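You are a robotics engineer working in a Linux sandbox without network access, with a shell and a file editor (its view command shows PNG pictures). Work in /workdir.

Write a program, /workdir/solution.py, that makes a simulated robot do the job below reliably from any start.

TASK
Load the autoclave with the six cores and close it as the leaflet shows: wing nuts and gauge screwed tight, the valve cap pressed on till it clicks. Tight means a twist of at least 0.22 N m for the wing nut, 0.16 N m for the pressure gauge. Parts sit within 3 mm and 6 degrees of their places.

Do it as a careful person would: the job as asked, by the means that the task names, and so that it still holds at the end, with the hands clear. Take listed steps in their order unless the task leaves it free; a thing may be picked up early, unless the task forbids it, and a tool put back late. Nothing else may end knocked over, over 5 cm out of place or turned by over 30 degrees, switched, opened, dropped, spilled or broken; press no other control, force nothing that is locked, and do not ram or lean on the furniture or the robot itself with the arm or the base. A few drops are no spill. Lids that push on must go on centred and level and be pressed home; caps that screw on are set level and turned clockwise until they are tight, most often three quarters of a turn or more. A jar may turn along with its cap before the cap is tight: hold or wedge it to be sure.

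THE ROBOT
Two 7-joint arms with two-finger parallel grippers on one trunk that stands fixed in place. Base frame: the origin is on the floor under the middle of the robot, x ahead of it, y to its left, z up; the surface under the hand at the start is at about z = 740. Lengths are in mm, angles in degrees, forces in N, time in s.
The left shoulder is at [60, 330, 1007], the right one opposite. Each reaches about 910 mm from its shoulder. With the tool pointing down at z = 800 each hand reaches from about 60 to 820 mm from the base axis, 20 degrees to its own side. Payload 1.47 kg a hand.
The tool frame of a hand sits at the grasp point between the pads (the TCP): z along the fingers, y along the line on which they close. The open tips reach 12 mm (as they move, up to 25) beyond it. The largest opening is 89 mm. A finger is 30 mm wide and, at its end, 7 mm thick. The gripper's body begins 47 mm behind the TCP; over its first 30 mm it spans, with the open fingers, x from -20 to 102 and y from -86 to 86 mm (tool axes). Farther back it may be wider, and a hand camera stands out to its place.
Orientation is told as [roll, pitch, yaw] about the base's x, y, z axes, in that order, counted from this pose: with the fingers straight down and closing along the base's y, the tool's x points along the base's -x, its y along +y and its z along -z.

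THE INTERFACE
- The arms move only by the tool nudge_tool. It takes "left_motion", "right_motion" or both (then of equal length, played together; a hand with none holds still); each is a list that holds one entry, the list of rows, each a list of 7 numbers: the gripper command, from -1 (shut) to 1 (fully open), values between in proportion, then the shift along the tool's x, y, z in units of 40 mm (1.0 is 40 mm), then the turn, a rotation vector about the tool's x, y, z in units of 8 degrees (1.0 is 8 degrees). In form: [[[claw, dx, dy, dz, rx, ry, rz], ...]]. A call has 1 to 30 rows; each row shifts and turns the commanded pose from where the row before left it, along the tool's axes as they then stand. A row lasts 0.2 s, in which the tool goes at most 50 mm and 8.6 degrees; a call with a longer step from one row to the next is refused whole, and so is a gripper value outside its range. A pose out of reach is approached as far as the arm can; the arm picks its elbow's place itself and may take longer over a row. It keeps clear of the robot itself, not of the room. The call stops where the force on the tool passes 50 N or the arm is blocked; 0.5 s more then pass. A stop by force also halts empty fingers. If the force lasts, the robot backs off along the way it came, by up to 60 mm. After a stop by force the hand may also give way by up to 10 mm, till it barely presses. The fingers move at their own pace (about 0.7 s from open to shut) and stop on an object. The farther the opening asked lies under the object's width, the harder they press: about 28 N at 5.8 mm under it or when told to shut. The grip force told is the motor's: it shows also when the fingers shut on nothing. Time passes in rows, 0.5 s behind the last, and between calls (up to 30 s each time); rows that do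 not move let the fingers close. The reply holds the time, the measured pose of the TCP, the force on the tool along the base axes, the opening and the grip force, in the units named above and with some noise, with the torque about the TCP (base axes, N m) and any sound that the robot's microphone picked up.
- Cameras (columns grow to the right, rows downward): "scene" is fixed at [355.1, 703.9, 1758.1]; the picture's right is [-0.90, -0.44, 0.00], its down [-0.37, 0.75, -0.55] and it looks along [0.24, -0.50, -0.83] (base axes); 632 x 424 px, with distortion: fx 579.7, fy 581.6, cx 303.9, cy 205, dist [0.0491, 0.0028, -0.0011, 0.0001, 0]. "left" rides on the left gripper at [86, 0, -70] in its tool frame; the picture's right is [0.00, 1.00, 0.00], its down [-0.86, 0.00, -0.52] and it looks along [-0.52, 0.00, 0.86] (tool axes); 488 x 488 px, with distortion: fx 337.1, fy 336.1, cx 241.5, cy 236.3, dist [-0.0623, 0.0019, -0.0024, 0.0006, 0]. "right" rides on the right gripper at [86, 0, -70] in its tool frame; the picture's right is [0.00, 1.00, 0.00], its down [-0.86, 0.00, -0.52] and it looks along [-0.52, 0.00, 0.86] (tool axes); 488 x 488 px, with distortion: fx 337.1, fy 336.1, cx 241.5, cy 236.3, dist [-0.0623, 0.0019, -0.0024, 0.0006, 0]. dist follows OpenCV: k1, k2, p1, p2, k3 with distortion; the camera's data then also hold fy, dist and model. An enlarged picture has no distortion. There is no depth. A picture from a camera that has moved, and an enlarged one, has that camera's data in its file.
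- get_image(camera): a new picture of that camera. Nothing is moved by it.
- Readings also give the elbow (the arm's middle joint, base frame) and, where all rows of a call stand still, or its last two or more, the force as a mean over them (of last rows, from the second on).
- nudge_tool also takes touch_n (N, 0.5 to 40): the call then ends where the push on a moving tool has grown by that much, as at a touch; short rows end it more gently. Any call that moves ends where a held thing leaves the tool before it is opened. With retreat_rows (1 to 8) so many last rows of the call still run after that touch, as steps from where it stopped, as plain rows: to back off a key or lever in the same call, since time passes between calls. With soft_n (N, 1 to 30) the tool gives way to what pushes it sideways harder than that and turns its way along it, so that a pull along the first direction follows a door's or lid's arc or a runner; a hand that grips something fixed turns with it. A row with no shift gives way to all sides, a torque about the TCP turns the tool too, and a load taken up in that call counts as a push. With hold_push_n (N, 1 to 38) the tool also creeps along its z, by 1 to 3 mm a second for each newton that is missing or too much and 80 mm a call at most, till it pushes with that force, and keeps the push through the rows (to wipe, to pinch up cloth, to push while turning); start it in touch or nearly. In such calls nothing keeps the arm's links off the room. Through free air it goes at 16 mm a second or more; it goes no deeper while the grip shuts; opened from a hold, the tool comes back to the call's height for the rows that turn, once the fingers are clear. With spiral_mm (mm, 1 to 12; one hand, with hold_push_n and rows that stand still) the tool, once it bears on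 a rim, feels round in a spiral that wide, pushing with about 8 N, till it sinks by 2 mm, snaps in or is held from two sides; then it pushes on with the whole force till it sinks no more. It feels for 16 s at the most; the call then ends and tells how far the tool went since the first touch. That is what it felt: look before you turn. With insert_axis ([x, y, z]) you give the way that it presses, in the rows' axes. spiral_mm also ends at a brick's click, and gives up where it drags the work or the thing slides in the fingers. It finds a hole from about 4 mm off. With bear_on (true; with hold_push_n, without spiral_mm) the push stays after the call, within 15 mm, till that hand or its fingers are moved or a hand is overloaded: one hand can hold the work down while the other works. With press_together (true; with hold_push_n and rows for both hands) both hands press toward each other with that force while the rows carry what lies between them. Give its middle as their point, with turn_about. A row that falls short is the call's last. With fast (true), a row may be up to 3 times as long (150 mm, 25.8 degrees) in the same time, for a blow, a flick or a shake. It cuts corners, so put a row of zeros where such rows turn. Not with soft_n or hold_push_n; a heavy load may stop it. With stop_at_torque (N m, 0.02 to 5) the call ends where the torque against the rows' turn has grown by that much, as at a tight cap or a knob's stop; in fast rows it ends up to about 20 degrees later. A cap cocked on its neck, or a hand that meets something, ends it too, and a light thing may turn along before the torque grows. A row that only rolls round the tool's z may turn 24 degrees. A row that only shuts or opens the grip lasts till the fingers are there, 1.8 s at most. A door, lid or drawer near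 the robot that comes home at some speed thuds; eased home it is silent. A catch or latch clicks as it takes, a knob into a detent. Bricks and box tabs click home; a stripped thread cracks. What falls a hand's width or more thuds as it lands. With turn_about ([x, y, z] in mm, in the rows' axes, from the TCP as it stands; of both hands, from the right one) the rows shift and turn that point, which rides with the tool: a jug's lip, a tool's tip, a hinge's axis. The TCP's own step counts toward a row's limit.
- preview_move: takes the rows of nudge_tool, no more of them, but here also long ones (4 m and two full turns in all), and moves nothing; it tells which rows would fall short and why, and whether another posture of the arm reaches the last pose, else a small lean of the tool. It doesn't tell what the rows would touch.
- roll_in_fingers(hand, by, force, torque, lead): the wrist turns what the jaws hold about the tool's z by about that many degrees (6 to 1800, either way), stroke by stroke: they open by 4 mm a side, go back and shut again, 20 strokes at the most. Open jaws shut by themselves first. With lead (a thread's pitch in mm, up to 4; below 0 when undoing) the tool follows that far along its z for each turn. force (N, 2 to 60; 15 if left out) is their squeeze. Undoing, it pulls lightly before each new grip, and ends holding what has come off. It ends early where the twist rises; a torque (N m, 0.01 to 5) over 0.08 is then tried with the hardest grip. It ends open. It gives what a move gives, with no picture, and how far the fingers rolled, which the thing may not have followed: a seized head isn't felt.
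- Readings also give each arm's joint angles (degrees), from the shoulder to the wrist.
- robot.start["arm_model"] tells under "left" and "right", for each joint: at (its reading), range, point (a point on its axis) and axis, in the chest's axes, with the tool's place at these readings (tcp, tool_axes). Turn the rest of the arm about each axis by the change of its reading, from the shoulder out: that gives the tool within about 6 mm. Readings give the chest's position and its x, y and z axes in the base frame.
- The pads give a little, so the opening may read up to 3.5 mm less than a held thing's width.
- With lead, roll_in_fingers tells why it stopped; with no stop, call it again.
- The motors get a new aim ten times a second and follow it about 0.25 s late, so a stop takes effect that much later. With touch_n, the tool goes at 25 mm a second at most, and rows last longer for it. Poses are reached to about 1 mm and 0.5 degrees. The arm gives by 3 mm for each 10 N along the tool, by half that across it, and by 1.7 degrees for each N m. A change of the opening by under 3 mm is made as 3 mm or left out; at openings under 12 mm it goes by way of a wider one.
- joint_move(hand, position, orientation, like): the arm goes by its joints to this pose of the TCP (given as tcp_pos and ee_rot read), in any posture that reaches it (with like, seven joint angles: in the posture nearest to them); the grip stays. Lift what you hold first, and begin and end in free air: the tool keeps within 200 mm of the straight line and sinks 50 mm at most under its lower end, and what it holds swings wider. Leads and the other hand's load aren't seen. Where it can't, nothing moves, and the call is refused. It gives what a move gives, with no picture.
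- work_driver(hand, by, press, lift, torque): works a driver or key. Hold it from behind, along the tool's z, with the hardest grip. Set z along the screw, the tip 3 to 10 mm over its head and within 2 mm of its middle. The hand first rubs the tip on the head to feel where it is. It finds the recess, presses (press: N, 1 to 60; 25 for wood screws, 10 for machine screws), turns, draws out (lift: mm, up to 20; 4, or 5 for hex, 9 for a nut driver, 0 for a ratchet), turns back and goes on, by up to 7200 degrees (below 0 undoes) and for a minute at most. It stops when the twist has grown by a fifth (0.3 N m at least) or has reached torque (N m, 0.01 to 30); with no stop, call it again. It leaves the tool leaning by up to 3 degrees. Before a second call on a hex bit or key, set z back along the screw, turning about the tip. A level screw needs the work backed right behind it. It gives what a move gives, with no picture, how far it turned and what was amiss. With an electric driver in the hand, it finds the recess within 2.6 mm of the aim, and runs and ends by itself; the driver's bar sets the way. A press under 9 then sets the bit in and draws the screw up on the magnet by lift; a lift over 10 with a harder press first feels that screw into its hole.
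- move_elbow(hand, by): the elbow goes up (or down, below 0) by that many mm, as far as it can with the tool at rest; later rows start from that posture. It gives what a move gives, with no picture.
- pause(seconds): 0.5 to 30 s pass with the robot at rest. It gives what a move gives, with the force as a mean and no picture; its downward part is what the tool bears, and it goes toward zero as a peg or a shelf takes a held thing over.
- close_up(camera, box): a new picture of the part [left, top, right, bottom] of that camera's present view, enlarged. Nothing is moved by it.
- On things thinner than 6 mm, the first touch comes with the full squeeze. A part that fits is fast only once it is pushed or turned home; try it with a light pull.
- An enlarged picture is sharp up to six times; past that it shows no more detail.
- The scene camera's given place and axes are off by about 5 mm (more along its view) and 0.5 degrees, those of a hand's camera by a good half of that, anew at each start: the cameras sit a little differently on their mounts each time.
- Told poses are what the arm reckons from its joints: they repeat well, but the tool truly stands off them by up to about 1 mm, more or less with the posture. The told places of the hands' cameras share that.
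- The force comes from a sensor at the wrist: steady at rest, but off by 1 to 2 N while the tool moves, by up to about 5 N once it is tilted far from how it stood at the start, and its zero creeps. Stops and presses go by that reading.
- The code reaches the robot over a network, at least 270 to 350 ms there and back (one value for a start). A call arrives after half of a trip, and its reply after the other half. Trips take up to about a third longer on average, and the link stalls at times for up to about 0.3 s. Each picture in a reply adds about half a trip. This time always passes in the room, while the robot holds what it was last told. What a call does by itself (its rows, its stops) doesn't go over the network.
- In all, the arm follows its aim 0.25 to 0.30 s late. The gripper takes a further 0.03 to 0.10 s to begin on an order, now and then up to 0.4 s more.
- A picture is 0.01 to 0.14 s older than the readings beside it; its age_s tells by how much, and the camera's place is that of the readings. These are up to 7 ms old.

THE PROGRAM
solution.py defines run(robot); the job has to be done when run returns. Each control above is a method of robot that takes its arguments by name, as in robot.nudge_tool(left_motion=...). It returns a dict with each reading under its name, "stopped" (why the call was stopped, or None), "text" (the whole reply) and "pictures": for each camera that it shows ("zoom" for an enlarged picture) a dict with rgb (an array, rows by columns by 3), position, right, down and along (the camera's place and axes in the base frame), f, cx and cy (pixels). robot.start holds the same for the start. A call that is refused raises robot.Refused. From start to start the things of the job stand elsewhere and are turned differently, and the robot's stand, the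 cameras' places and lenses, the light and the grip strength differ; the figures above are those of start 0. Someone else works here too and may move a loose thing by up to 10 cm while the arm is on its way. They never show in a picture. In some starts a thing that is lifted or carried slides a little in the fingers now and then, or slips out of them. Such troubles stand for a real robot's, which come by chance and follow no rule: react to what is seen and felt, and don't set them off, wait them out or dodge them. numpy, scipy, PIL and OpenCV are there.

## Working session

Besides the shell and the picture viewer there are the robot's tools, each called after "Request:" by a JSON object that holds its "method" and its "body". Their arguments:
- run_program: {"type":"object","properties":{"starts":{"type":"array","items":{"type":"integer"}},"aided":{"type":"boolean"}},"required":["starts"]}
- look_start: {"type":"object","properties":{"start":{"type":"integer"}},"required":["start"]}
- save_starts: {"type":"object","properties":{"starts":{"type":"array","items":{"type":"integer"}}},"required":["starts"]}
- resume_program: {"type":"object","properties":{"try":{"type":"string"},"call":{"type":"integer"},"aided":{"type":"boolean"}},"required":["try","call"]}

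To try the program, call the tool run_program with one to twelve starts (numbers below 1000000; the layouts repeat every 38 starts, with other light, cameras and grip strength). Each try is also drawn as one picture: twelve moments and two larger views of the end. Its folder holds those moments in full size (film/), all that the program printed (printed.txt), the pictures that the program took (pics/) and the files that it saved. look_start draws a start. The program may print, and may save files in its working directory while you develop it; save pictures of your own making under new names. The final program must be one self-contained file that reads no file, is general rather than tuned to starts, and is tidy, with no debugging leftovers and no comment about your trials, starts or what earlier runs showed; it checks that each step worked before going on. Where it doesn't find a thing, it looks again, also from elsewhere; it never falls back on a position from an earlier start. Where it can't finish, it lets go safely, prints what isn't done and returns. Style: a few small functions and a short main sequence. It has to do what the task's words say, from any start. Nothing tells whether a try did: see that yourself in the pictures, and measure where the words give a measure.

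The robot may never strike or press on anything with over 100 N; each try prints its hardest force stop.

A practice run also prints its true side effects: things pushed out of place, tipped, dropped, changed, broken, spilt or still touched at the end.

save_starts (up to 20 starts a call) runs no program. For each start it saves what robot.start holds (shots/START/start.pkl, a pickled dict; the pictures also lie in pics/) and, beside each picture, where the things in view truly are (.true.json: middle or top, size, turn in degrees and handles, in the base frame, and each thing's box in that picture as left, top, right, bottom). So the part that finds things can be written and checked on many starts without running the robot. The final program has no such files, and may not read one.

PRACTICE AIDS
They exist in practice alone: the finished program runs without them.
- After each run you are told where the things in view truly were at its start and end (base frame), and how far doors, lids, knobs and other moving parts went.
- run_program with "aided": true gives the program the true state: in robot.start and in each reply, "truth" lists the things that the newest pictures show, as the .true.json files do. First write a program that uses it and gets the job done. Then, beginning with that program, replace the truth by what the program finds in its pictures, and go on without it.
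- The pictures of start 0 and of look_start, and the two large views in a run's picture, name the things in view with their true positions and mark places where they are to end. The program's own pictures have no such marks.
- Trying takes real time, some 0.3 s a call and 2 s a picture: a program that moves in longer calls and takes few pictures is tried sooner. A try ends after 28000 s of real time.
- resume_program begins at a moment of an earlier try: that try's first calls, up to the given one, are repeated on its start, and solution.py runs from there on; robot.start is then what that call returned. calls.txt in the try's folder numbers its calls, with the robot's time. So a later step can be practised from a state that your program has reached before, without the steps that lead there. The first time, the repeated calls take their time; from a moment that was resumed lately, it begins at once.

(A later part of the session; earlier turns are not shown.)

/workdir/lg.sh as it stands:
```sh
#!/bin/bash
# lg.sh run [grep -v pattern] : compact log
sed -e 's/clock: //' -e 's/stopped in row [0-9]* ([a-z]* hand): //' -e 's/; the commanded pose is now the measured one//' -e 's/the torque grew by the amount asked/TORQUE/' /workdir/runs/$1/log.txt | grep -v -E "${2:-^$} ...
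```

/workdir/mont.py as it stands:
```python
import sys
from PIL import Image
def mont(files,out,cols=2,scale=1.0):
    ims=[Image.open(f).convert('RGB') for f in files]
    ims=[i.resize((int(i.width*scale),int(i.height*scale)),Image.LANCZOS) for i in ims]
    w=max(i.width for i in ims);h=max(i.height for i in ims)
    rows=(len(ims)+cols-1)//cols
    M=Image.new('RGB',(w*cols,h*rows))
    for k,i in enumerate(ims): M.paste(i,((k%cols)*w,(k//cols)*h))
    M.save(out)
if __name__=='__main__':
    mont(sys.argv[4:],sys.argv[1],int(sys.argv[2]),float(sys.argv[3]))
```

```bash
cd /workdir && cat src/i_steps.py src/x_dev.py src/y9.py; cat ed.py
```

```text
# ---------------------------------------------------------------- fastening

Thread = namedtuple("Thread", "pitch home tips thickness opening torque")
THREADS = {NUT: Thread(1.25, 19, 16, 4, 48, 0.4), GAUGE: Thread(1.5, 40, 40, 22, 64, 0.34)}


def overhead(bench, point):
    """The arm that reaches the point from the most nearly upright, and its pose there at the end of a stroke."""
    options = []
    for arm, lean in product(bench.arms, (0, 1.5, 3, 5)):
        bearing = heading(point - arm.shoulder)
        end = pose(point, turn(polar(lean, bearing - 90)) @ pointing(bearing + 90)) @ pose([0, 0, -tip_reach(4)])
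        options.append((min(arm.solve(end)[1][0], -6) - 2 * lean + (arm is bench.working), arm, end))
    return max(options, key=lambda option: option[0])[1:]


def tighten(arm, limit, torque):
    """Creeps round by up to so many degrees; tells whether the twist, read at rest, got this high."""
    while limit > 0:
        before = arm.aim
        if arm.move(before @ spin(25), twist=1, stop_at_torque=max(0.05, torque - max(0, arm.torque[2]))):
            show(arm, "    creep")  #D
            for _ in range(4):
                arm.move(arm.aim @ spin(1), rest=2)
                log("    twist", round(torque, 2), arm.torque, arm.width)  #D
                if arm.torque[2] >= torque:
                    return True
        limit -= max(4, wrap(heading(before[:3, 1]) - heading(arm.aim[:3, 1])))
        log("    crept", round(limit), arm.torque, arm.width)  #D
    return False


def screw(bench, kind, seat, tight):
    """Turns a part by its flat faces, half a turn at a time, until it is nearly home or tight. Its seat follows."""
    thread = THREADS[kind]
    arm, end = overhead(bench, apply(bench.pot @ seat, [0, 0, thread.tips]))
    left, arm.opening = wrap(heading((bench.pot @ seat)[:3, 0]) - heading(end[:3, 1]), 180) + 90, thread.opening
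    glide(bench, arm, end @ spin(-left))
    if lower(arm, end @ spin(-left)) > 3:
        raise Trouble(f"the hand does not get down to the {kind.name}")
    rubs = False
    for _ in range(24):
        start, zero = arm.aim, arm.torque[2]
        arm.grip(0)
        if abs(arm.width - thread.thickness) > 2.5:
            raise Trouble(f"the jaws have missed the {kind.name}")
        free = min(left, (seat[2, 3] - thread.home) / thread.pitch * 360 - 60)
        if free > 5 and not rubs:
            rubs = arm.move(start @ spin(free / 2), start @ spin(free), twist=12, stop_at_torque=0.12)
            done = not tight and (rubs or free < left)
        else:
            done = not tight or tighten(arm, left - 10, zero + thread.torque)
        stroke = wrap(heading(start[:3, 1]) - heading(arm.aim[:3, 1]) - 90) + 90
        sunk = min(thread.pitch * stroke / 360, seat[2, 3] - thread.home)
        seat[:], left, arm.opening = raised(seat, -sunk) @ spin(-stroke), left - stroke, thread.opening
        show(arm, f"  stroke {stroke:.0f} z {seat[2, 3]:.2f}")  #D
        if done:
            log("  screwed", kind.name, tight, desc(seat), "to go", round((seat[2, 3] - thread.home) / thread.pitch * 360))  #D
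            arm.move(arm.aim, raised(arm.aim, 40), step=10)
            return
        end, back = raised(end, -sunk), 180 * (left < 40)
        arm.move(arm.aim, *[end @ spin(-left - back * share) for share in (0, 0.5, 1)], twist=23.5)
        left += back
    raise Trouble(f"the {kind.name} does not get tight")


def press(bench, kind, seat):
    """Presses the cap home with the shut finger tips, which keep clear of the gauge."""
    frame, heard = bench.pot @ seat, "".join(arm.heard for arm in bench.arms)
    outward = heading(frame[:3, 3] - bench.pot[:3, 3])
    top = apply(frame, [0, 0, 23 + tip_reach(0)]) + polar(7, outward)
    tools = np.array([pose(top, pointing(outward + yaw)) for yaw in (0, 180)])
    _, arm, tool = min(((cost, arm, tool) for arm in bench.arms for cost, tool in zip(strain(arm, tools, np.ones(2, bool)), tools)),
                       key=lambda option: option[0])
    arm.opening, arm.heard = 0, heard
    glide(bench, arm, tool)
    if not 0.5 < lower(arm, tool) < 7:
        raise Trouble(f"the {kind.name} is not felt on the valve")
    zero = arm.force[2]
    for _ in range(14):
        arm.move(raised(arm.aim, -2), step=1, rest=2)
        show(arm, "  press")  #D
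        clicked = "snap" in arm.heard or "click" in arm.heard
        if arm.force[2] - zero > (15 if clicked else 36):
            break
    arm.move(raised(arm.aim, 60), step=10)
    if not clicked:
        raise Trouble(f"the {kind.name} has not clicked")


# ---------------------------------------------------------------- the steps

def check(bench, kind, goal):
    """The pose, in the pot's axes, in which the part is seen at its goal, or None if it does not sit there."""
    arm, seat = bench.working, inverse(bench.pot) @ goal
    for leans, wrists in (((16, -16, 26, 0), (180, 130, 230)), ((-14, 5, 14), (100, 260, 140, 220))):
        view = watch(bench, arm, middle(kind, goal), 230, kind.shape.radius + 40 * (kind is CORE) + 15, wrists, leans=leans)
        refit_pot(bench, arm, (kind.shape, goal))
        goal = bench.pot @ seat
        starts = goal @ np.array(standing(180) if kind in THREADS else standing())
        frame, share = max((fit([view], kind.shape, start, (2, 2, 0.03, 0.05, 0.05, 5), 4) for start in starts), key=lambda entry: entry[1])
        log("  check", kind.name, desc(frame), "goal", desc(goal), round(share, 2))  #D
        drawn(view, (kind.shape, frame), name="check_" + kind.name)  #D
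        if kind is CORE:
            refit_tray(bench, view, frame)
        if share > 0.4 and apart(frame, goal) < 3.2:
            return inverse(bench.pot) @ pose([*frame[:2, 3], goal[2, 3]]) @ spin(heading(frame[:3, 0]))
    return None


def refit_tray(bench, view, core):
    """Follows the tray that was put in last, which a core may have nudged."""
    shape, seat = [entry for entry in bench.fitted if entry[0] is not CORE.shape][-1]
    view.blockers = [entry for entry in view.blockers if entry[0] is not shape] + [(CORE.shape, core)]
    frame, share = fit([view], shape, bench.pot @ seat, (1, 1, 0.03, 0.05, 0.05, 2), 2)
    log("  tray", desc(seat), "->", desc(inverse(bench.pot) @ frame), round(share, 2), "core in tray", apply(inverse(frame), core[:3, 3]))  #D
    if share > 0.5:
        seat[:] = inverse(bench.pot) @ frame


def persist(step, bench, kind, *details):
    """Repeats a step that runs into trouble, each time a little differently."""
    bench.doubt, bench.near = 0, None
    while True:
        try:
            return step(bench, kind, *details)
        except Trouble as trouble:
            log("TROUBLE", trouble)  #D
            bench.doubt, bench.near = bench.doubt + 0.3, bench.working.pose[:3, 3]
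            let_go(bench.working)
            if bench.doubt > 1.3: raise Lost(trouble)  #D
            if bench.doubt > 3:
                raise Lost(trouble) from None


def install(bench, kind, seats):
    """Fetches a part and sets it on one of the seats. These and the pose returned are in the pot's axes."""
    for _ in range(5):
        goal, seated = carry(bench, kind, find(bench, kind, bench.near), bench.pot @ seats)
        bench.near = middle(kind, goal)
        seat = check(bench, kind, goal) if seated else None
        if seat is not None:
            bench.fitted.append((kind.shape, seat))
            keep(bench)  #D
            return seat
    raise Trouble(f"the {kind.name} does not go into its place")


def load_tray(bench, kind, seat, level):
    """Puts a tray into the pot and a core into each of its rings. Returns the tray's pose."""
    tray = persist(install, bench, kind, seat @ kind.turns)
    for ring in RINGS:
        persist(install, bench, CORE, tray @ pose(ring + level * UP) @ ANY_TURN)
    return tray


def assemble(bench):
    find_pot(bench)
    carrier = load_tray(bench, CARRIER, pose(-80 * UP), 4)
    load_tray(bench, SHELF, pose([*carrier[:2, 3], -46]), 3)
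    persist(install, bench, SEAL, SEAL.turns)
    persist(install, bench, LID, pose(8 * UP) @ spin(-90) @ LID.turns)
    for stud in STUDS:
        persist(install, bench, WASHER, pose(stud + 14 * UP) @ ANY_TURN)
    nuts = []
    for stud in STUDS:
        nuts.append(persist(install, bench, NUT, pose(stud + 26.5 * UP) @ ANY_TURN))
        persist(screw, bench, NUT, nuts[-1], False)
    for nut in nuts[::2] + nuts[1::2]:
        persist(screw, bench, NUT, nut, True)
    persist(screw, bench, GAUGE, persist(install, bench, GAUGE, pose(44.5 * UP) @ ANY_TURN), True)
    persist(press, bench, CAP, persist(install, bench, CAP, pose(polar(36, -90, 20.5)) @ ANY_TURN))


import pickle,os,glob,json,time
LOG=open('log.txt','w');SHOT=[0];ROB=[None]
np.set_printoptions(precision=2,suppress=True,linewidth=200)
def log(*a): print(f'{ROB[0].n if ROB[0] else 0:4d}',*[round(x,2) if isinstance(x,float) else x for x in a],file=LOG,flush=True)
def desc(T):
    return f"[{T[0,3]:.1f} {T[1,3]:.1f} {T[2,3]:.1f} sl{slant(T):.1f}@{heading(T[:3,2]):.0f} hx{heading(T[:3,0]):.1f}]"
def show(a,t=''):
    log(t,a.name,desc(a.pose),'err',a.pose[:3,3]-a.aim[:3,3],'w',a.width,'F',a.force,'T',a.torque,*[l[:300].replace("the force on the tool changed by as much as was asked; the commanded pose now lies on the row's line, as far along as the tool got",'TOUCH') for l in a.text.split('\n') if not l.startswith(('left_','right_','chest','left joints','right joints','stops so far'))])
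class Counted:
    """counts calls, keeps the last reply"""
    def __init__(s,robot):
        s.r=robot;s.n=0;s.start=dict(robot.start);s.Refused=robot.Refused;s.last=robot.start;ROB[0]=s
        if 'arm_model' not in s.start: s.start['arm_model']=pickle.load(open('/workdir/shots/0/start.pkl','rb'))['arm_model']
    def __getattr__(s,k):
        def f(**kw):
            s.n+=1;r=getattr(s.r,k)(**kw);s.last=r
            for l in r['text'].split('\n'):
                if any(w in l for w in ('sound','heard','thud','click','crack','left the','slip')): log('   !!',l[:200])
            return r
        return f
def drawn(v,*sf,name=None):
    im=v.rgb.astype(np.uint8).copy()
    for s,f in sf:
        for u in v.project(apply(f,s.outline(v,f)[0])): cv2.circle(im,tuple(np.round(u*16).astype(int).tolist()),12,(0,255,0),-1,cv2.LINE_AA,4)
    n=f'{ROB[0].n:04d}_{name}'.replace(' ','');cv2.putText(im,n,(5,22),0,.7,(255,255,0),2)
    cv2.imwrite(n+'.jpg',im[...,::-1])
def truths(robot,*names):
    for t in robot.last.get('truth',[]):
        if not names or any(n in t['name'] for n in names): log('   truth',t['name'],t['centre'],t['yaw'],t['tilt'],t['foot_top_z'])
def keep(bench,name='bench'):
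    """state for resumed experiments"""
    pickle.dump(dict(pot=bench.pot,fitted=[([k.name for k in KINDS if k.shape is s][0],f) for s,f in bench.fitted],ground=bench.ground.astype(np.uint16),bulky=bench.bulky,working=bench.working.name,
        arms=[(a.mount,a.tint,a.opening,a.aim) for a in bench.arms]),open(f'{name}{ROB[0].n}.pkl','wb'))
def restore(bench,path):
    D=pickle.load(open(path,'rb'));bench.pot=D['pot'];bench.fitted=[({k.name:k for k in KINDS}[n].shape,f) for n,f in D['fitted']]
    bench.ground=D['ground'].astype(np.float32);bench.bulky=D['bulky'];bench.working=[a for a in bench.arms if a.name==D['working']][0]
    for a,x in zip(bench.arms,D['arms']): a.mount,a.tint,a.opening,a.aim=x


def run(robot):
    robot=Counted(robot);bench=Bench(robot)
    try:
        assemble(bench)
    except Lost as e:
        log('LOST',e);print('LOST',e)
    bench.use(bench.arms[0] if bench.working is bench.arms[1] else bench.arms[1])
def sub(p,a,b):
    p='/workdir/src/'+p;s=open(p).read();assert s.count(a)==1,(p,a,s.count(a));open(p,'w').write(s.replace(a,b))
def between(p,a,b,new):
    p='/workdir/src/'+p;s=open(p).read();i=s.index(a);j=s.index(b,i) if b else len(s);open(p,'w').write(s[:i]+new+s[j:])
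```

```bash
cd /workdir && ls runs | tail -12; ls runs/033_start8 | head -100 | tr '\n' ' '; ./lg.sh 033_start8 'twist|stroke|off|miss \[|firm|pot |inspect|level' 260 | awk '$1>=560 && $1<=620'
```

```text
027_start0
028_start0
029_start1
029_start11
030_start3
030_start4
031_start4
031_start5
032_start12
032_start7
033_start10
033_start8
0081_look_carrier.jpg 0084_hover_carrier.jpg 0093_hand_carrier.jpg 0106_check_carrier.jpg 0112_look_core.jpg 0117_hover_core.jpg 0125_hand_core.jpg 0147_check_core.jpg 0155_look_core.jpg 0158_hover_core.jpg 0167_hand_core.jpg 0184_check_core.jpg 0190_look_core.jpg 0193_hover_core.jpg 0203_hand_core.jpg 0225_check_core.jpg 0231_look_shelf.jpg 0236_hover_shelf.jpg 0245_hand_shelf.jpg 0257_check_shelf.jpg 0265_look_core.jpg 0268_hover_core.jpg 0277_hand_core.jpg 0289_check_core.jpg 0295_look_core.jpg 0298_hover_core.jpg 0307_hand_core.jpg 0320_check_core.jpg 0326_look_core.jpg 0331_hover_core.jpg 0340_hand_core.jpg 0351_check_core.jpg 0359_look_seal.jpg 0362_hover_seal.jpg 0371_hand_seal.jpg 0382_check_seal.jpg 0392_look_lid.jpg 0395_hover_lid.jpg 0404_hand_lid.jpg 0410_hand_lid.jpg 0416_hand_lid.jpg 0422_hand_lid.jpg 0428_hand_lid.jpg 0434_hand_lid.jpg 0441_hand_lid.jpg 0447_hand_lid.jpg 0453_hand_lid.jpg 0460_hand_lid.jpg 0466_hand_lid.jpg 0472_hand_lid.jpg 0479_hand_lid.jpg 0485_hand_lid.jpg 0502_look_lid.jpg 0505_hover_lid.jpg 0514_hand_lid.jpg 0520_hand_lid.jpg 0526_hand_lid.jpg 0533_hand_lid.jpg 0539_hand_lid.jpg 0545_hand_lid.jpg 0551_hand_lid.jpg 0557_hand_lid.jpg 0564_hand_lid.jpg 0571_hand_lid.jpg 0577_hand_lid.jpg 0583_hand_lid.jpg 0589_hand_lid.jpg 0595_hand_lid.jpg 0612_look_lid.jpg 0615_hover_lid.jpg 0624_hand_lid.jpg 0635_check_lid.jpg 0643_look_washer.jpg 0648_hover_washer.jpg 0657_hand_washer.jpg 0672_check_washer.jpg 0680_look_washer.jpg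 0685_hover_washer.jpg 0693_hand_washer.jpg 0708_check_washer.jpg 0716_look_washer.jpg 0721_hover_washer.jpg 0730_hand_washer.jpg 0745_check_washer.jpg 0753_look_washer.jpg 0759_hover_washer.jpg 0768_hand_washer.jpg 0782_check_washer.jpg 0790_look_wingnut.jpg 0793_hover_wingnut.jpg 0809_look_wingnut.jpg 0812_hover_wingnut.jpg 0826_look_wingnut.jpg 0829_hover_wingnut.jpg 0844_look_wingnut.jpg 0847_hover_wingnut.jpg 0861_look_wingnut.jpg 0864_hover_wingnut.jpg bench106.pkl bench147.pkl  561   set: rise -3.0 gap 25.4 part [500.2 -38.7 873.8 sl0.4@-26 hx-90.4] goal [498.1 -40.5 848.4 sl0.3@4 hx-90.3] right [501.0 -38.7 912.4 sl179.3@157 hx148.8] err [0. 0. 0.] w 22.1 F [ 0.  -0.5 -5.5] T [ 0.08  0.01 -0.02] 959.3 TOUCH
 564   in hand [0.2 -0.4 38.6 sl179.7@-11 hx-120.8] -> [0.6 -0.0 38.6 sl179.6@-45 hx-120.8] 0.5
 568   set: rise -3.0 gap 25.5 part [495.2 -41.8 873.7 sl0.5@-39 hx-90.5] goal [498.1 -40.5 848.2 sl0.3@6 hx-90.3] right [496.3 -42.3 912.3 sl179.2@163 hx148.7] err [0. 0. 0.] w 22.1 F [-0.6 -0.8 -4.8] T [ 0.11 -0.09 -0.02] 966.9 TOUCH
 571   in hand [0.6 -0.0 38.6 sl179.6@-45 hx-120.8] -> [0.5 0.2 38.6 sl179.7@-50 hx-121.0] 0.51
 574   set: rise -3.0 gap 25.5 part [497.7 -37.2 873.7 sl0.5@-15 hx-90.2] goal [498.3 -40.1 848.2 sl0.3@6 hx-90.3] right [498.6 -37.6 912.3 sl179.2@179 hx148.8] err [0. 0. 0.] w 22.1 F [-0.1 -0.6 -4.5] T [ 0.11 -0.02 -0.01] 973.4 TOUCH
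 577   in hand [0.5 0.2 38.6 sl179.7@-50 hx-121.0] -> [0.5 -0.0 38.6 sl179.6@-65 hx-120.9] 0.53
 580   set: rise -3.0 gap 25.7 part [498.3 -42.5 874.0 sl0.3@72 hx-90.3] goal [498.2 -40.3 848.3 sl0.3@7 hx-90.4] right [499.0 -42.4 912.6 sl179.3@-129 hx148.8] err [0. 0. 0.] w 22.1 F [ 0.1 -0.3 -5.2] T [ 0.12 -0.04 -0.01] 979.7 TOUCH
 583   in hand [0.5 -0.0 38.6 sl179.6@-65 hx-120.9] -> [0.5 0.1 38.6 sl179.5@-80 hx-121.0] 0.53
 586   set: rise -3.0 gap 25.4 part [495.8 -38.9 873.8 sl0.0@9 hx-90.2] goal [498.2 -40.6 848.4 sl0.3@7 hx-90.4] right [496.4 -38.9 912.4 sl179.5@-133 hx148.8] err [0. 0. 0.] w 22.1 F [ 0.4  0.  -5.2] T [ 0.08  0.04 -0.04] 986.1 TOUCH
 589   in hand [0.5 0.1 38.6 sl179.5@-80 hx-121.0] -> [0.3 -0.2 38.6 sl179.6@-90 hx-121.0] 0.5
 592   set: rise -3.0 gap 25.5 part [501.2 -41.4 873.9 sl0.0@-117 hx-90.7] goal [498.1 -40.4 848.4 sl0.3@8 hx-90.4] right [501.6 -41.2 912.5 sl179.6@-122 hx148.3] err [0. 0. 0.] w 22.1 F [-0.5 -0.5 -5. ] T [ 0.08 -0.1  -0.02] 992.5 TOUCH
 595   in hand [0.3 -0.2 38.6 sl179.6@-90 hx-121.0] -> [0.6 0.1 38.6 sl179.5@-100 hx-120.9] 0.55
 602 TROUBLE the lid does not go down
 612   fit [527.0 -246.5 739.7 sl0.0@105 hx-174.7] 0.77
 612 plan lid right cost 0.34 of 175 direct tool [527.0 -246.5 779.3 sl180.0@0 hx-24.7] in part [0.0 0.0 39.5 sl180.0@0 hx150.0]
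 615   hover [526.5 -246.3 739.4 sl0.1@112 hx-174.8] 0.76
 620   shut right [526.8 -246.4 779.5 sl179.7@137 hx-24.3] err [ 0.32 -0.14  0.54] w 21.6 F [0.34 0.14 0.45] T [0.02 0.   0.04] 1050.0
```

```bash
cd /workdir && ./lg.sh 033_start8 'twist|stroke|off|firm|pot ' 260 | awk '$1>=780'
```

```text
 782   check washer [544.8 -87.4 853.5 sl0.2@18 hx98.5] goal [544.8 -87.1 853.5 sl0.2@17 hx97.7] 0.45
 787 inspect wing nut [ 684.95 -233.52  748.  ] score 0.81 [679.2 -224.8 748.0 sl90.0@-45 hx45.0]
 790   fit [676.7 -225.8 748.7 sl89.9@-38 hx51.7] 0.84
 790 plan wing nut right cost 1.69 of 117 direct tool [691.2 -244.2 767.5 sl125.1@108 hx107.7] in part [5.3 -18.8 22.8 sl132.8@129 hx-111.4]
 793   hover [676.9 -225.9 748.5 sl90.0@-38 hx51.7] 0.74
 796     miss [-0.29  0.12  0.02]
 797   shut right [691.3 -244.2 767.8 sl125.1@107 hx107.9] err [-0.19  0.02  0.52] w 16.0 F [ 0.24 -0.34  1.15] T [-0.18  0.    0.01] 1370.3
 797 TROUBLE the jaws have missed the wing nut
 801 UNWIND [-35.7  86.4  78.2  50.2 -25.   89.4 -97.9] (array([[  -9.54,   65.21,    0.68,   48.56,   46.76,   95.83, -124.72]]), array([25.28]))
 806 inspect wing nut [ 691.3 -244.2  767.8] score 0.74 [680.7 -224.4 748.0 sl90.0@-15 hx75.0]
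 809     level [681.0 -223.0 748.8 sl90.0@-18 hx72.2] 0.5 loose [0.84, 0.44, 0.85, 0.84, 0.85, 0.83, 0.85, 0.46, 0.84, 0.85, 0.84, 0.49, 0.84, 0.42, 0.85, 0.84, 0.85, 0.31]
 809   fit [680.8 -222.7 748.2 sl89.5@-19 hx71.2] 0.85
 809 plan wing nut right cost 0.1 of 97 relay [510.0 160.0 748.0 sl90.0@119 hx-150.7] tool [688.5 -225.3 767.8 sl179.5@-19 hx-18.7] in part [0.0 19.6 8.4 sl90.0@-90 hx-67.3]
 812   hover [681.0 -222.3 748.1 sl89.6@-19 hx71.2] 0.89
 815     miss [-0.05 -0.74 -0.28]
 816   shut right [691.0 -225.7 773.4 sl178.9@8 hx-18.9] err [ 2.25 -0.74  5.62] w 24.8 F [ 0.24 -0.28  4.85] T [ 0.03  0.   -0.03] 1409.3
 816 TROUBLE the jaws have missed the wing nut
 823 inspect wing nut [ 691.  -225.7  773.4] score 0.77 [682.4 -219.9 748.0 sl90.0@-15 hx75.0]
 826     level [681.9 -220.1 748.2 sl89.9@-13 hx76.8] 0.56 loose [0.88, 0.46, 0.88, 0.88, 0.87, 0.46, 0.88, 0.31, 0.88, 0.88, 0.88, 0.32, 0.88, 0.46, 0.88, 0.88, 0.87, 0.36]
 826   fit [681.7 -219.8 747.7 sl89.5@-14 hx76.0] 0.88
 826 plan wing nut right cost 0.23 of 95 relay [495.0 145.0 748.0 sl90.0@117 hx-153.1] tool [689.7 -221.8 767.4 sl179.5@-14 hx-13.8] in part [-0.0 19.6 8.4 sl90.0@-90 hx-90.1]
 829   hover [681.5 -219.9 747.8 sl89.6@-14 hx76.1] 0.9
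 833     miss [-0.11  0.48 -0.76]
 834   shut right [691.8 -221.7 773.6 sl179.5@8 hx-14.1] err [2.29 0.18 6.14] w 24.8 F [-0.39 -0.83  5.18] T [ 0.06  0.04 -0.01] 1442.4
 834 TROUBLE the jaws have missed the wing nut
 841 inspect wing nut [ 691.8 -221.7  773.6] score 0.77 [683.8 -220.7 748.0 sl90.0@-0 hx90.0]
 844     level [683.2 -216.9 748.9 sl90.0@-9 hx81.0] 0.55 loose [0.87, 0.36, 0.87, 0.87, 0.88, 0.47, 0.88, 0.45, 0.87, 0.87, 0.88, 0.34, 0.88, 0.48, 0.88, 0.87, 0.88, 0.34]
 844   fit [682.9 -216.6 748.3 sl89.5@-10 hx80.2] 0.88
 844 plan wing nut right cost 0.42 of 82 relay [525.0 145.0 748.0 sl90.0@118 hx-151.7] tool [708.8 -220.9 768.1 sl179.5@-10 hx-9.6] in part [0.0 19.6 26.4 sl90.0@-90 hx-86.7]
 847   hover [683.0 -216.7 748.3 sl89.6@-9 hx80.5] 0.92
 850     miss [-0.05  0.25 -0.6 ]
 851   shut right [710.7 -221.4 771.2 sl179.5@12 hx-9.6] err [ 1.85 -0.35  3.1 ] w 12.5 F [ 0.74 -0.21  3.54] T [ 0.05  0.14 -0.02] 1475.0
 851 TROUBLE the jaws have missed the wing nut
 858 inspect wing nut [ 710.7 -221.4  771.2] score 0.75 [682.8 -206.4 748.0 sl90.0@-0 hx90.0]
 861     level [682.6 -207.9 748.5 sl90.0@7 hx97.1] 0.44 loose [0.85, 0.45, 0.85, 0.84, 0.84, 0.32, 0.84, 0.46, 0.84, 0.83, 0.83, 0.44, 0.84, 0.45, 0.85, 0.85, 0.85, 0.32]
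 861   fit [682.2 -207.4 747.8 sl89.7@4 hx93.6] 0.85
 861 plan wing nut right cost 0.04 of 72 relay [510.0 160.0 748.0 sl90.0@119 hx-150.7] tool [704.4 -206.0 767.5 sl179.7@4 hx3.7] in part [0.0 19.6 22.4 sl90.0@-90 hx-84.4]
 864   hover [682.1 -207.6 747.8 sl89.7@4 hx93.5] 0.85
 867     miss [-0.43  0.04  0.13]
 868   shut right [705.9 -206.2 773.2 sl179.3@31 hx4.0] err [ 1.57 -0.06  5.63] w 25.3 F [ 0.4  -0.26  5.06] T [ 0.08  0.16 -0.02] 1507.2
 868 TROUBLE the jaws have missed the wing nut
 872 LOST the jaws have missed the wing nut
```

```bash
cd /workdir && rm -f v/a.png; python3 mont.py v/a.png 3 0.62 runs/033_start8/0790_look_wingnut.jpg runs/033_start8/0793_hover_wingnut.jpg runs/033_start8/0809_look_wingnut.jpg runs/033_start8/0812_hover_wingnut.jpg runs/033_start8/0826_look_wingnut.jpg runs/033_start8/0829_hover_wingnut.jpg; python3 -c "
from PIL import Image; print(Image.open('v/a.png').size)"; ./lg.sh 033_start8 'twist|stroke|off|miss \[|firm|pot |inspect|level' 260 | awk '$1>=385 && $1<=425'; ./lg.sh 033_start8 'twist|stroke|off|miss \[|firm|pot |inspect|level' 260 | awk '$1>=486 && $1<=520';./lg.sh 033_start8 'twist|stroke|off|miss \[|firm|pot |inspect|level' 260 | awk '$1>=620 && $1<=640'
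```

```text
(906, 604)
 387 UNWIND [-54.8 -11.7  76.1 142.9 -34.   29.2  91. ] (array([[ 22.46,  -2.35,  -0.34, 141.05, -50.02,  36.53, 102.2 ]]), array([29.05]))
 392   fit [525.3 -246.2 740.0 sl0.1@118 hx-169.6] 0.58
 392 plan lid right cost 0.3 of 179 direct tool [525.3 -246.2 779.6 sl180.0@0 hx-64.6] in part [0.0 0.0 39.5 sl180.0@0 hx105.0]
 395   hover [524.9 -245.7 739.7 sl0.6@114 hx-169.0] 0.57
 400   shut right [525.4 -245.7 779.0 sl179.9@71 hx-64.4] err [ 0.55 -0.19 -0.24] w 22.1 F [-0.44 -0.05  0.83] T [-0.2   0.19 -0.08] 749.2
 404   in hand [-0.3 0.5 39.3 sl179.9@-135 hx105.2] -> [-0.1 0.3 39.3 sl180.0@151 hx105.7] 0.55
 407   set: rise -3.0 gap 25.1 part [498.2 -40.4 872.8 sl0.2@-162 hx-90.6] goal [498.0 -40.3 847.7 sl0.1@19 hx-90.2] right [498.1 -40.2 912.1 sl179.8@15 hx15.1] err [0. 0. 0.] w 22.1 F [-0.3  0.2 -5.2] T [ 0.11  0.   -0.04] 760.7 TOUCH
 410   in hand [-0.1 0.3 39.3 sl180.0@151 hx105.7] -> [-0.1 0.5 39.3 sl179.8@-78 hx104.7] 0.51
 413   set: rise -3.0 gap 25.3 part [499.0 -40.4 872.9 sl0.2@28 hx-90.2] goal [498.2 -40.5 847.6 sl0.1@17 hx-90.4] right [499.2 -39.9 912.2 sl179.8@168 hx14.5] err [0. 0. 0.] w 22.1 F [-0.2 -0.3 -5.6] T [0.04 0.04 0.01] 767.2 TOUCH
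 416   in hand [-0.1 0.5 39.3 sl179.8@-78 hx104.7] -> [-0.1 0.3 39.3 sl179.8@-65 hx104.8] 0.52
 419   set: rise -3.0 gap 25.5 part [496.9 -40.7 873.0 sl0.3@44 hx-90.3] goal [498.1 -40.4 847.5 sl0.1@14 hx-90.4] right [497.1 -40.4 912.3 sl179.8@-166 hx14.5] err [0. 0. 0.] w 22.1 F [-0.2  0.5 -5.4] T [ 0.05 -0.04  0.  ] 773.8 TOUCH
 422   in hand [-0.1 0.3 39.3 sl179.8@-65 hx104.8] -> [-0.2 0.5 39.3 sl179.7@-62 hx104.8] 0.54
 425   set: rise -3.0 gap 25.3 part [498.9 -39.4 872.8 sl0.3@50 hx-90.3] goal [498.1 -40.5 847.5 sl0.2@10 hx-90.4] right [499.0 -39.0 912.1 sl179.9@149 hx14.5] err [0. 0. 0.] w 22.1 F [ 0.2  0.2 -5.3] T [ 0.08  0.02 -0.02] 780.4 TOUCH
 492 TROUBLE the lid does not go down
 502   fit [525.9 -246.2 739.8 sl0.1@99 hx-169.4] 0.57
 502 plan lid right cost 0.33 of 179 direct tool [525.9 -246.2 779.4 sl180.0@0 hx70.6] in part [0.0 0.0 39.5 sl180.0@0 hx-120.0]
 505   hover [525.9 -246.5 739.7 sl0.1@-93 hx-169.3] 0.51
 510   shut right [526.3 -246.6 779.2 sl179.7@-1 hx70.6] err [ 0.39 -0.04 -0.05] w 22.1 F [-0.07 -0.08  0.58] T [-0.03 -0.05 -0.05] 900.0
 514   in hand [-0.2 -0.6 39.5 sl179.7@72 hx-120.0] -> [0.4 -0.2 39.5 sl179.7@69 hx-120.3] 0.52
 517   set: rise -3.0 gap 25.2 part [498.1 -39.5 872.9 sl0.5@-24 hx-90.5] goal [498.1 -40.4 847.7 sl0.3@-3 hx-90.4] right [498.8 -39.9 912.4 sl179.4@131 hx149.2] err [0. 0. 0.] w 22.1 F [-0.2 -0.5 -6.1] T [ 0.06 -0.02 -0.02] 911.4 TOUCH
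 520   in hand [0.4 -0.2 39.5 sl179.7@69 hx-120.3] -> [-0.1 0.0 39.5 sl179.7@59 hx-120.4] 0.53
 620   shut right [526.8 -246.4 779.5 sl179.7@137 hx-24.3] err [ 0.32 -0.14  0.54] w 21.6 F [0.34 0.14 0.45] T [0.02 0.   0.04] 1050.0
 624   in hand [-0.1 0.1 40.1 sl179.7@-162 hx150.4] -> [0.2 0.2 40.1 sl179.8@-176 hx150.3] 0.78
 627   set: rise -3.0 gap -1.1 part [498.0 -40.8 847.1 sl0.2@11 hx-90.4] goal [498.2 -40.7 848.3 sl0.3@11 hx-90.5] right [498.0 -40.6 887.2 sl179.6@-147 hx59.9] err [-0.23 -0.1   1.87] w 21.6 F [ 0.3 -0.6 -3.9] T [-0.03  0.08  0.01] 1064.2
 635   check lid [497.9 -40.8 848.2 sl0.3@9 hx-90.0] goal [497.8 -40.8 848.3 sl0.3@7 hx-90.0] 0.72
 635 UNWIND [-28.4 -50.8  72.7 144.2  36.7  26.4  40.4] (array([[ 46.11, -15.96,  -0.14, 141.78, -57.01,  36.94, 107.76]]), array([29.88]))
```

View /workdir/v/a.png

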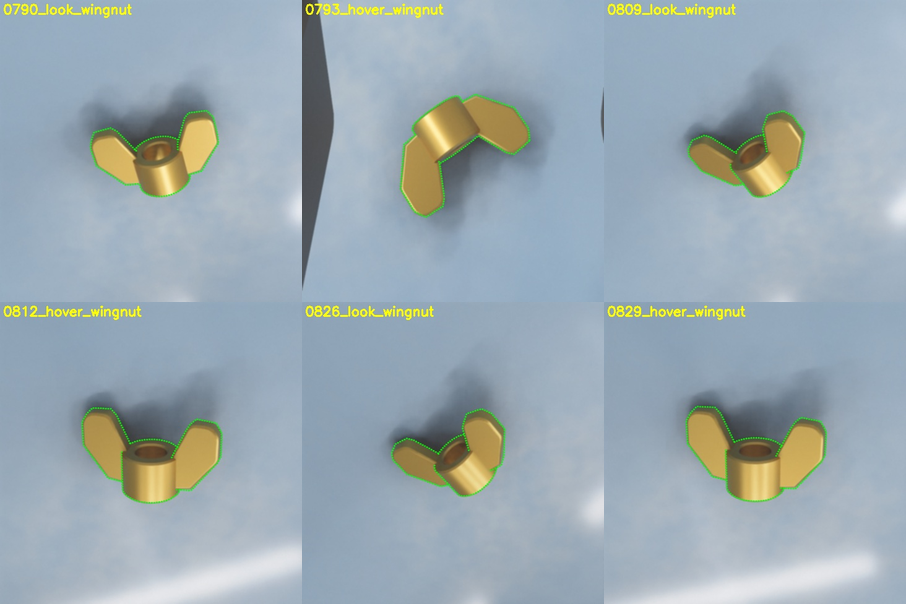

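```bash
cd /workdir && ./lg.sh 033_start10 'twist|stroke|off|miss \[|firm|pot |hover|inspect|level|  fit' 230 | awk '$1>=230' | cut -c1-200 | grep -v -E 'in hand|tray' | tail -70
```

```text
 466   shut right [411.5 -338.1 776.5 sl169.9@-153 hx27.5] err [-1.09  0.44 -0.08] w 20.9 F [-0.37  0.12  0.51] T [ 0.   -0.06 -0.01] 823.0
 467 UNWIND [ 79.3   7.9 -77.8 144.7   5.   42.8 -30.4] (array([[  0.82,   1.59,  -0.05, 144.71,  -6.46,  42.88, -21.63]]), array([31.29]))
 475   set: rise 4.5 gap 18.1 part [502.7 6.7 872.3 sl0.2@-40 hx-52.2] goal [502.3 6.1 854.2 sl0.0@-48 hx-52.1] right [497.5 12.7 892.5 sl170.2@-54 hx128.8] err [0. 0. 0.] w 20.9 F [-0.3  0.1  0.2] T 
 482   set: rise 4.5 gap 18.7 part [502.6 6.2 873.0 sl0.1@-52 hx-51.9] goal [502.2 5.6 854.3 sl0.1@-32 hx-52.0] right [497.5 13.0 892.3 sl168.3@-49 hx128.1] err [0. 0. 0.] w 20.5 F [-0.2 -0.1  0.1] T 
 491   set: rise 4.5 gap 3.7 part [500.9 6.0 858.0 sl0.5@-158 hx-52.1] goal [502.1 5.6 854.3 sl0.1@-31 hx-52.0] right [494.9 13.2 876.6 sl164.8@-46 hx126.1] err [0. 0. 0.] w 20.5 F [0.2 2.  1.5] T [ 0
 499   check washer [501.3 5.8 855.0 sl0.0@-43 hx-52.4] goal [502.0 6.0 855.0 sl0.0@-36 hx-52.1] 0.67
 505 plan washer left cost 1.8 of 24 direct tool [364.2 -252.8 776.6 sl180.0@0 hx28.8] in part [6.0 0.0 20.1 sl180.0@0 hx180.0]
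 514   shut left [363.9 -250.9 776.9 sl179.7@-61 hx28.7] err [ 0.21 -0.1   0.24] w 20.9 F [-0.03  0.4   0.51] T [-0.08  0.02 -0.01] 904.3
 521   set: rise 5.1 gap 18.8 part [501.9 -85.7 873.2 sl0.2@120 hx-108.4] goal [501.6 -85.7 854.4 sl0.1@-56 hx-108.3] left [499.9 -92.0 893.5 sl178.7@-25 hx73.6] err [0. 0. 0.] w 20.9 F [0.1 0.6 0.1] 
 527   set: rise 5.1 gap 20.0 part [503.3 -85.9 874.2 sl0.3@-20 hx-108.6] goal [501.7 -86.2 854.2 sl0.1@-74 hx-108.3] left [501.5 -92.4 894.5 sl178.7@-21 hx77.5] err [0. 0. 0.] w 20.9 F [-0.1 -0.1  0.
 533   set: rise 5.1 gap 18.4 part [500.5 -86.4 872.6 sl0.2@-157 hx-108.3] goal [501.6 -86.1 854.1 sl0.1@-84 hx-108.3] left [498.9 -92.8 892.9 sl178.3@-19 hx81.2] err [0. 0. 0.] w 19.6 F [ 0.   0.4 -0
 540   set: rise 5.1 gap 18.9 part [502.5 -84.9 873.0 sl0.0@-19 hx-108.5] goal [501.6 -85.9 854.1 sl0.1@-86 hx-108.3] left [501.5 -89.5 893.9 sl171.5@-96 hx80.2] err [0. 0. 0.] w 19.6 F [-0.4  0.   0.
 547   set: rise 5.1 gap 19.9 part [501.9 -87.7 874.1 sl0.0@14 hx-108.6] goal [501.6 -85.8 854.2 sl0.1@-87 hx-108.4] left [501.0 -92.5 895.0 sl171.5@-96 hx80.2] err [0. 0. 0.] w 19.6 F [ 0.2 -0.2  0. 
 556   set: rise 5.1 gap 6.4 part [501.1 -84.3 860.6 sl0.3@-15 hx-108.5] goal [501.5 -85.6 854.2 sl0.0@-87 hx-108.4] left [500.3 -88.2 881.5 sl168.4@-97 hx79.7] err [0. 0. 0.] w 19.6 F [ 0.1 -0.3  1.7
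 566   set: rise 5.1 gap 6.6 part [501.8 -85.9 861.0 sl0.2@-51 hx-107.9] goal [501.6 -85.8 854.4 sl0.0@-83 hx-108.3] left [500.8 -89.7 881.8 sl168.5@-95 hx80.4] err [0. 0. 0.] w 19.6 F [-3.1  3.6  2. 
 573   set: rise 5.1 gap 9.3 part [502.3 -85.6 863.8 sl0.3@57 hx-108.5] goal [501.7 -85.8 854.5 sl0.0@-84 hx-108.3] left [501.2 -89.0 884.6 sl168.1@-96 hx80.0] err [0. 0. 0.] w 19.6 F [-0.5  0.  -0.1]
 584   set: rise 5.1 gap 6.3 part [501.2 -85.7 860.8 sl0.5@-77 hx-108.3] goal [501.6 -85.8 854.5 sl0.0@-83 hx-108.3] left [500.1 -89.6 881.6 sl168.9@-96 hx80.1] err [0. 0. 0.] w 19.6 F [0.9 0.3 0. ] T
 594   set: rise 5.1 gap 6.2 part [501.3 -84.1 860.7 sl0.1@-42 hx-108.3] goal [501.6 -85.9 854.5 sl0.0@-84 hx-108.3] left [500.5 -87.8 881.5 sl168.5@-96 hx80.1] err [0. 0. 0.] w 19.1 F [ 0.  -1.5  0.7
 604   set: rise 5.1 gap 6.2 part [501.6 -85.9 860.7 sl0.5@-59 hx-108.5] goal [501.6 -85.6 854.5 sl0.0@-88 hx-108.4] left [500.8 -89.8 881.5 sl168.8@-97 hx79.7] err [0. 0. 0.] w 19.1 F [-0.6  0.4  0.6
 614   set: rise 5.1 gap 6.2 part [500.6 -85.3 860.8 sl0.4@156 hx-108.2] goal [501.7 -85.9 854.6 sl0.0@-87 hx-108.3] left [499.7 -88.6 881.5 sl168.3@-95 hx79.5] err [0. 0. 0.] w 19.1 F [ 0.9 -0.4  0.2
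 624   set: rise 5.1 gap 6.0 part [502.6 -85.7 860.6 sl0.3@-101 hx-108.6] goal [501.8 -85.8 854.6 sl0.0@-87 hx-108.3] left [501.4 -89.5 881.4 sl168.8@-96 hx79.5] err [0. 0. 0.] w 19.1 F [-2.5  2.7  1.
 632   check washer [500.4 -84.4 854.6 sl0.0@-110 hx-108.0] goal [501.0 -85.4 854.6 sl0.0@-102 hx-108.2] 0.74
 640 plan washer left cost 1.81 of 24 direct tool [381.7 -299.7 776.7 sl180.0@0 hx29.7] in part [6.0 0.0 20.1 sl180.0@0 hx-180.0]
 650   shut left [381.2 -297.6 776.2 sl180.0@0 hx29.4] err [-0.04 -0.16 -0.63] w 20.5 F [0.3  0.   0.53] T [ 0.01  0.04 -0.01] 1079.4
 661   set: rise 6.1 gap 5.7 part [594.5 -85.9 860.1 sl0.4@-172 hx105.1] goal [594.7 -85.4 854.3 sl0.0@-137 hx104.7] left [593.0 -81.3 879.5 sl179.5@16 hx-74.2] err [0. 0. 0.] w 20.5 F [-0.2 -2.7  0.6
 669   check washer [593.8 -85.8 853.5 sl0.0@-154 hx105.1] goal [594.5 -85.4 853.5 sl0.0@-152 hx104.6] 0.59
 677 plan wing nut right cost 0.69 of 2 relay [390.0 -20.0 748.0 sl90.0@93 hx-176.7] tool [489.6 -419.4 766.1 sl179.9@6 hx96.3] in part [-6.0 -19.1 11.0 sl90.0@90 hx-0.0]
 684   shut right [490.6 -420.4 766.1 sl179.6@-38 hx96.6] err [ 0.44  0.22 -0.11] w 21.1 F [-0.16  0.    1.02] T [-0.01 -0.02 -0.02] 1137.5
 694   set: rise -1.2 gap -0.7 part [389.9 -19.0 747.4 sl90.2@133 hx43.1] goal [390.0 -20.0 748.0 sl90.0@133 hx43.3] right [379.2 -15.0 766.3 sl179.6@113 hx36.6] err [0. 0. 0.] w 21.1 F [-0.6  0.   0.
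 701 UNWIND [-21.1 -32.4  81.4 148.2   9.1  24.3  60. ] (array([[ 57.39,  -5.53,  -0.29, 144.73, -50.2 ,  36.26, 102.72]]), array([28.51]))
 706 plan wing nut right cost 1.66 of 111 direct tool [380.9 -2.7 769.4 sl143.8@-47 hx-47.4] in part [0.0 -22.2 17.9 sl125.0@90 hx-90.0]
 713   shut right [380.0 -3.2 768.8 sl143.7@-48 hx-46.9] err [-0.23 -0.57 -0.32] w 37.2 F [0.12 0.11 0.68] T [ 0.01  0.03 -0.02] 1198.8
 721   set: rise -3.0 gap -0.1 part [595.4 6.3 865.8 sl0.2@146 hx41.8] goal [594.8 6.6 866.0 sl0.0@-173 hx41.8] right [609.4 -10.2 883.8 sl125.3@130 hx-48.4] err [ 0.53 -0.26  2.91] w 37.2 F [-0.1 -0.
 729   check wing nut [595.0 5.8 866.4 sl0.0@-174 hx59.8] goal [595.3 5.5 866.4 sl0.0@-180 hx41.8] 0.94
 770   screwed wing nut False [46.4 47.0 19.2 sl0.0@0 hx122.3] to go 62
 777 plan wing nut right cost 1.22 of 122 direct tool [417.7 -456.8 769.4 sl144.9@-106 hx73.7] in part [0.0 21.6 18.0 sl125.0@-90 hx-90.0]
 785   shut right [416.7 -456.9 769.7 sl144.7@-106 hx74.0] err [-0.89 -0.63  0.28] w 38.1 F [-0.41  0.21  0.9 ] T [ 0.03 -0.04  0.01] 1385.3
 792   set: rise -3.0 gap 0.0 part [502.2 5.9 866.3 sl0.2@-134 hx-156.9] goal [502.2 6.0 866.3 sl0.0@180 hx-157.2] right [510.5 -14.5 883.2 sl125.2@113 hx113.2] err [0. 0. 0.] w 38.1 F [-0.6  0.1  1.1
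 796 UNWIND [-45.2  56.3  80.  108.5  -0.4  53.3 -87.4] (array([[  15.04,   20.75,    0.56,  104.25,   56.53,   75.53, -123.18]]), array([26.82]))
 802   check wing nut [502.3 5.8 867.7 sl0.1@170 hx-156.8] goal [502.4 5.8 867.7 sl0.1@-176 hx-157.1] 0.85
 845   screwed wing nut False [-46.8 46.7 19.2 sl0.1@4 hx-96.7] to go 60
 852 plan wing nut right cost 0.16 of 46 relay [525.0 -230.0 748.0 sl90.0@152 hx-117.9] tool [736.1 -173.0 766.9 sl179.9@15 hx14.9] in part [-0.0 19.6 22.4 sl90.0@-90 hx-75.3]
 860   shut right [735.4 -172.6 767.8 sl179.6@105 hx15.3] err [-0.17  0.8   0.88] w 38.1 F [-0.61  0.    0.71] T [-0.03 -0.09 -0.03] 1577.1
 868   set: rise -3.0 gap -0.7 part [524.8 -230.4 747.2 sl89.8@152 hx-117.7] goal [525.0 -230.0 748.0 sl90.0@152 hx-117.9] right [504.4 -219.9 767.8 sl179.9@152 hx152.0] err [0. 0. 0.] w 38.1 F [-0.7 
 872 UNWIND [ -62.    46.6   83.7  125.5  -54.6   62.4 -100. ] (array([[  13.86,    8.58,    0.  ,  129.59,    0.09,   41.9 , -138.21]]), array([11.79]))
 877 UNWIND [-51.1 -15.4  75.7 144.5 -27.9  27.1  86.7] (array([[ 25.53,  -3.22,  -0.32, 142.11, -50.26,  36.3 , 102.46]]), array([28.6]))
 882 plan wing nut left cost 1.58 of 185 direct tool [503.3 -222.1 767.5 sl124.7@6 hx6.5] in part [-5.3 -20.3 22.8 sl132.8@51 hx-68.6]
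 891   shut left [502.3 -221.3 768.4 sl124.5@6 hx6.4] err [ 0.33 -0.57  0.91] w 15.6 F [0.49 0.34 1.76] T [-0.05  0.06 -0.04] 1652.2
 891 TROUBLE the jaws have missed the wing nut
 903 plan wing nut right cost 1.29 of 150 direct tool [515.0 -209.1 769.4 sl144.4@-47 hx-47.2] in part [-0.0 -21.6 18.0 sl125.0@90 hx-90.0]
 911   shut right [514.2 -208.6 769.2 sl144.4@-47 hx-47.2] err [ 0.01  0.1  -0.04] w 37.6 F [-0.14  0.23  0.91] T [ 0.03  0.04 -0.04] 1691.5
 918   set: rise -3.0 gap -2.8 part [500.9 -95.0 864.2 sl0.3@3 hx34.8] goal [502.5 -87.8 866.9 sl0.1@-155 hx34.9] right [512.6 -113.1 882.3 sl124.9@123 hx-54.9] err [0. 0. 0.] w 24.9 F [-10.  -14.4   
 920    !! the held thing left the tool
 920 BLOCKED [-46.9  45.3  69.6 104.9  -0.6  68.1  74.6] right [515.5 -119.2 910.8 sl137.4@124 hx-53.6] err [0. 0. 0.] w 0.0 F [-1.   0.   0.2] T [-0.02 -0.13 -0.1 ] 1707.6 the held thing left the too
 920 TROUBLE the hand's move was cut short
 927 UNWIND [-73.8  65.3  89.7 134.1 -58.9  43.6 -24.4] (array([[  12.93,    2.74,    0.42,  135.25,   49.44,   36.84, -100.67]]), array([29.68]))
 935 plan wing nut right cost 0.25 of 75 relay [540.0 -260.0 748.0 sl90.0@148 hx-121.7] tool [719.1 -391.7 767.3 sl179.8@-36 hx-36.3] in part [-0.0 19.6 15.4 sl90.0@-90 hx-60.3]
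 942   shut right [719.0 -391.5 767.5 sl179.8@144 hx-36.4] err [0.03 0.35 0.29] w 38.1 F [-0.28  0.28  0.88] T [-0.04 -0.04 -0.01] 1752.2
 949   set: rise -3.0 gap -0.4 part [540.9 -260.1 747.6 sl89.8@148 hx-121.5] goal [540.0 -260.0 748.0 sl90.0@148 hx-121.7] right [527.5 -252.0 767.5 sl179.8@-32 hx148.1] err [0. 0. 0.] w 38.1 F [-0.3 
 956 UNWIND [-121.9    2.2  143.   140.4  -51.7   36.9  103. ] (array([[ 21.14,  -1.84,  -0.35, 140.63, -50.13,  35.89, 101.88]]), array([27.78]))
 961 plan wing nut left cost 2.08 of 137 direct tool [519.7 -249.8 767.5 sl124.6@2 hx2.5] in part [-5.3 -20.8 22.8 sl132.8@51 hx-68.6]
 970   shut left [519.2 -248.6 768.3 sl124.2@2 hx2.6] err [ 0.48 -0.26  0.83] w 15.6 F [0.24 0.17 1.4 ] T [-0.11  0.09 -0.1 ] 1825.0
 970 TROUBLE the jaws have missed the wing nut
 982 plan wing nut right cost 1.38 of 135 direct tool [533.1 -236.7 769.4 sl144.4@-50 hx129.8] in part [-0.0 21.8 18.0 sl125.0@-90 hx-90.0]
 989   shut right [532.3 -236.0 769.6 sl144.3@-50 hx129.7] err [ 0.48 -0.02  0.31] w 37.6 F [0.07 0.28 0.78] T [ 0.06  0.02 -0.01] 1867.7
 997   set: rise -3.0 gap 19.4 part [502.4 -87.1 886.2 sl0.2@-113 hx-164.2] goal [501.2 -86.7 866.8 sl0.1@-150 hx-164.2] right [509.1 -108.7 903.2 sl125.0@107 hx108.6] err [0. 0. 0.] w 37.6 F [-0.1  0
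1003   set: rise -3.0 gap 19.3 part [502.4 -86.9 885.9 sl0.1@68 hx-164.0] goal [501.1 -86.7 866.7 sl0.1@-150 hx-164.2] right [509.7 -108.1 903.1 sl125.3@109 hx109.6] err [0. 0. 0.] w 37.2 F [-0.7 -0.4
1009   set: rise -3.0 gap 18.7 part [499.7 -87.0 885.5 sl0.4@-111 hx-164.1] goal [501.4 -86.7 866.7 sl0.1@-148 hx-164.1] right [507.0 -108.6 902.3 sl124.9@109 hx108.1] err [0. 0. 0.] w 37.2 F [-1.4 -0
1016   set: rise -3.0 gap 17.3 part [495.6 -86.0 883.7 sl0.8@14 hx-163.5] goal [501.5 -86.4 866.3 sl0.1@-124 hx-164.2] right [502.9 -107.6 900.5 sl125.2@109 hx106.3] err [0. 0. 0.] w 21.6 F [-13.2  -6
1017 UNWIND [-62.8  84.8  89.5 116.7 -35.2  60.2 -69. ] (array([[   4.96,   19.26,    0.53,  114.45,   55.31,   74.61, -131.75]]), array([18.25]))
```

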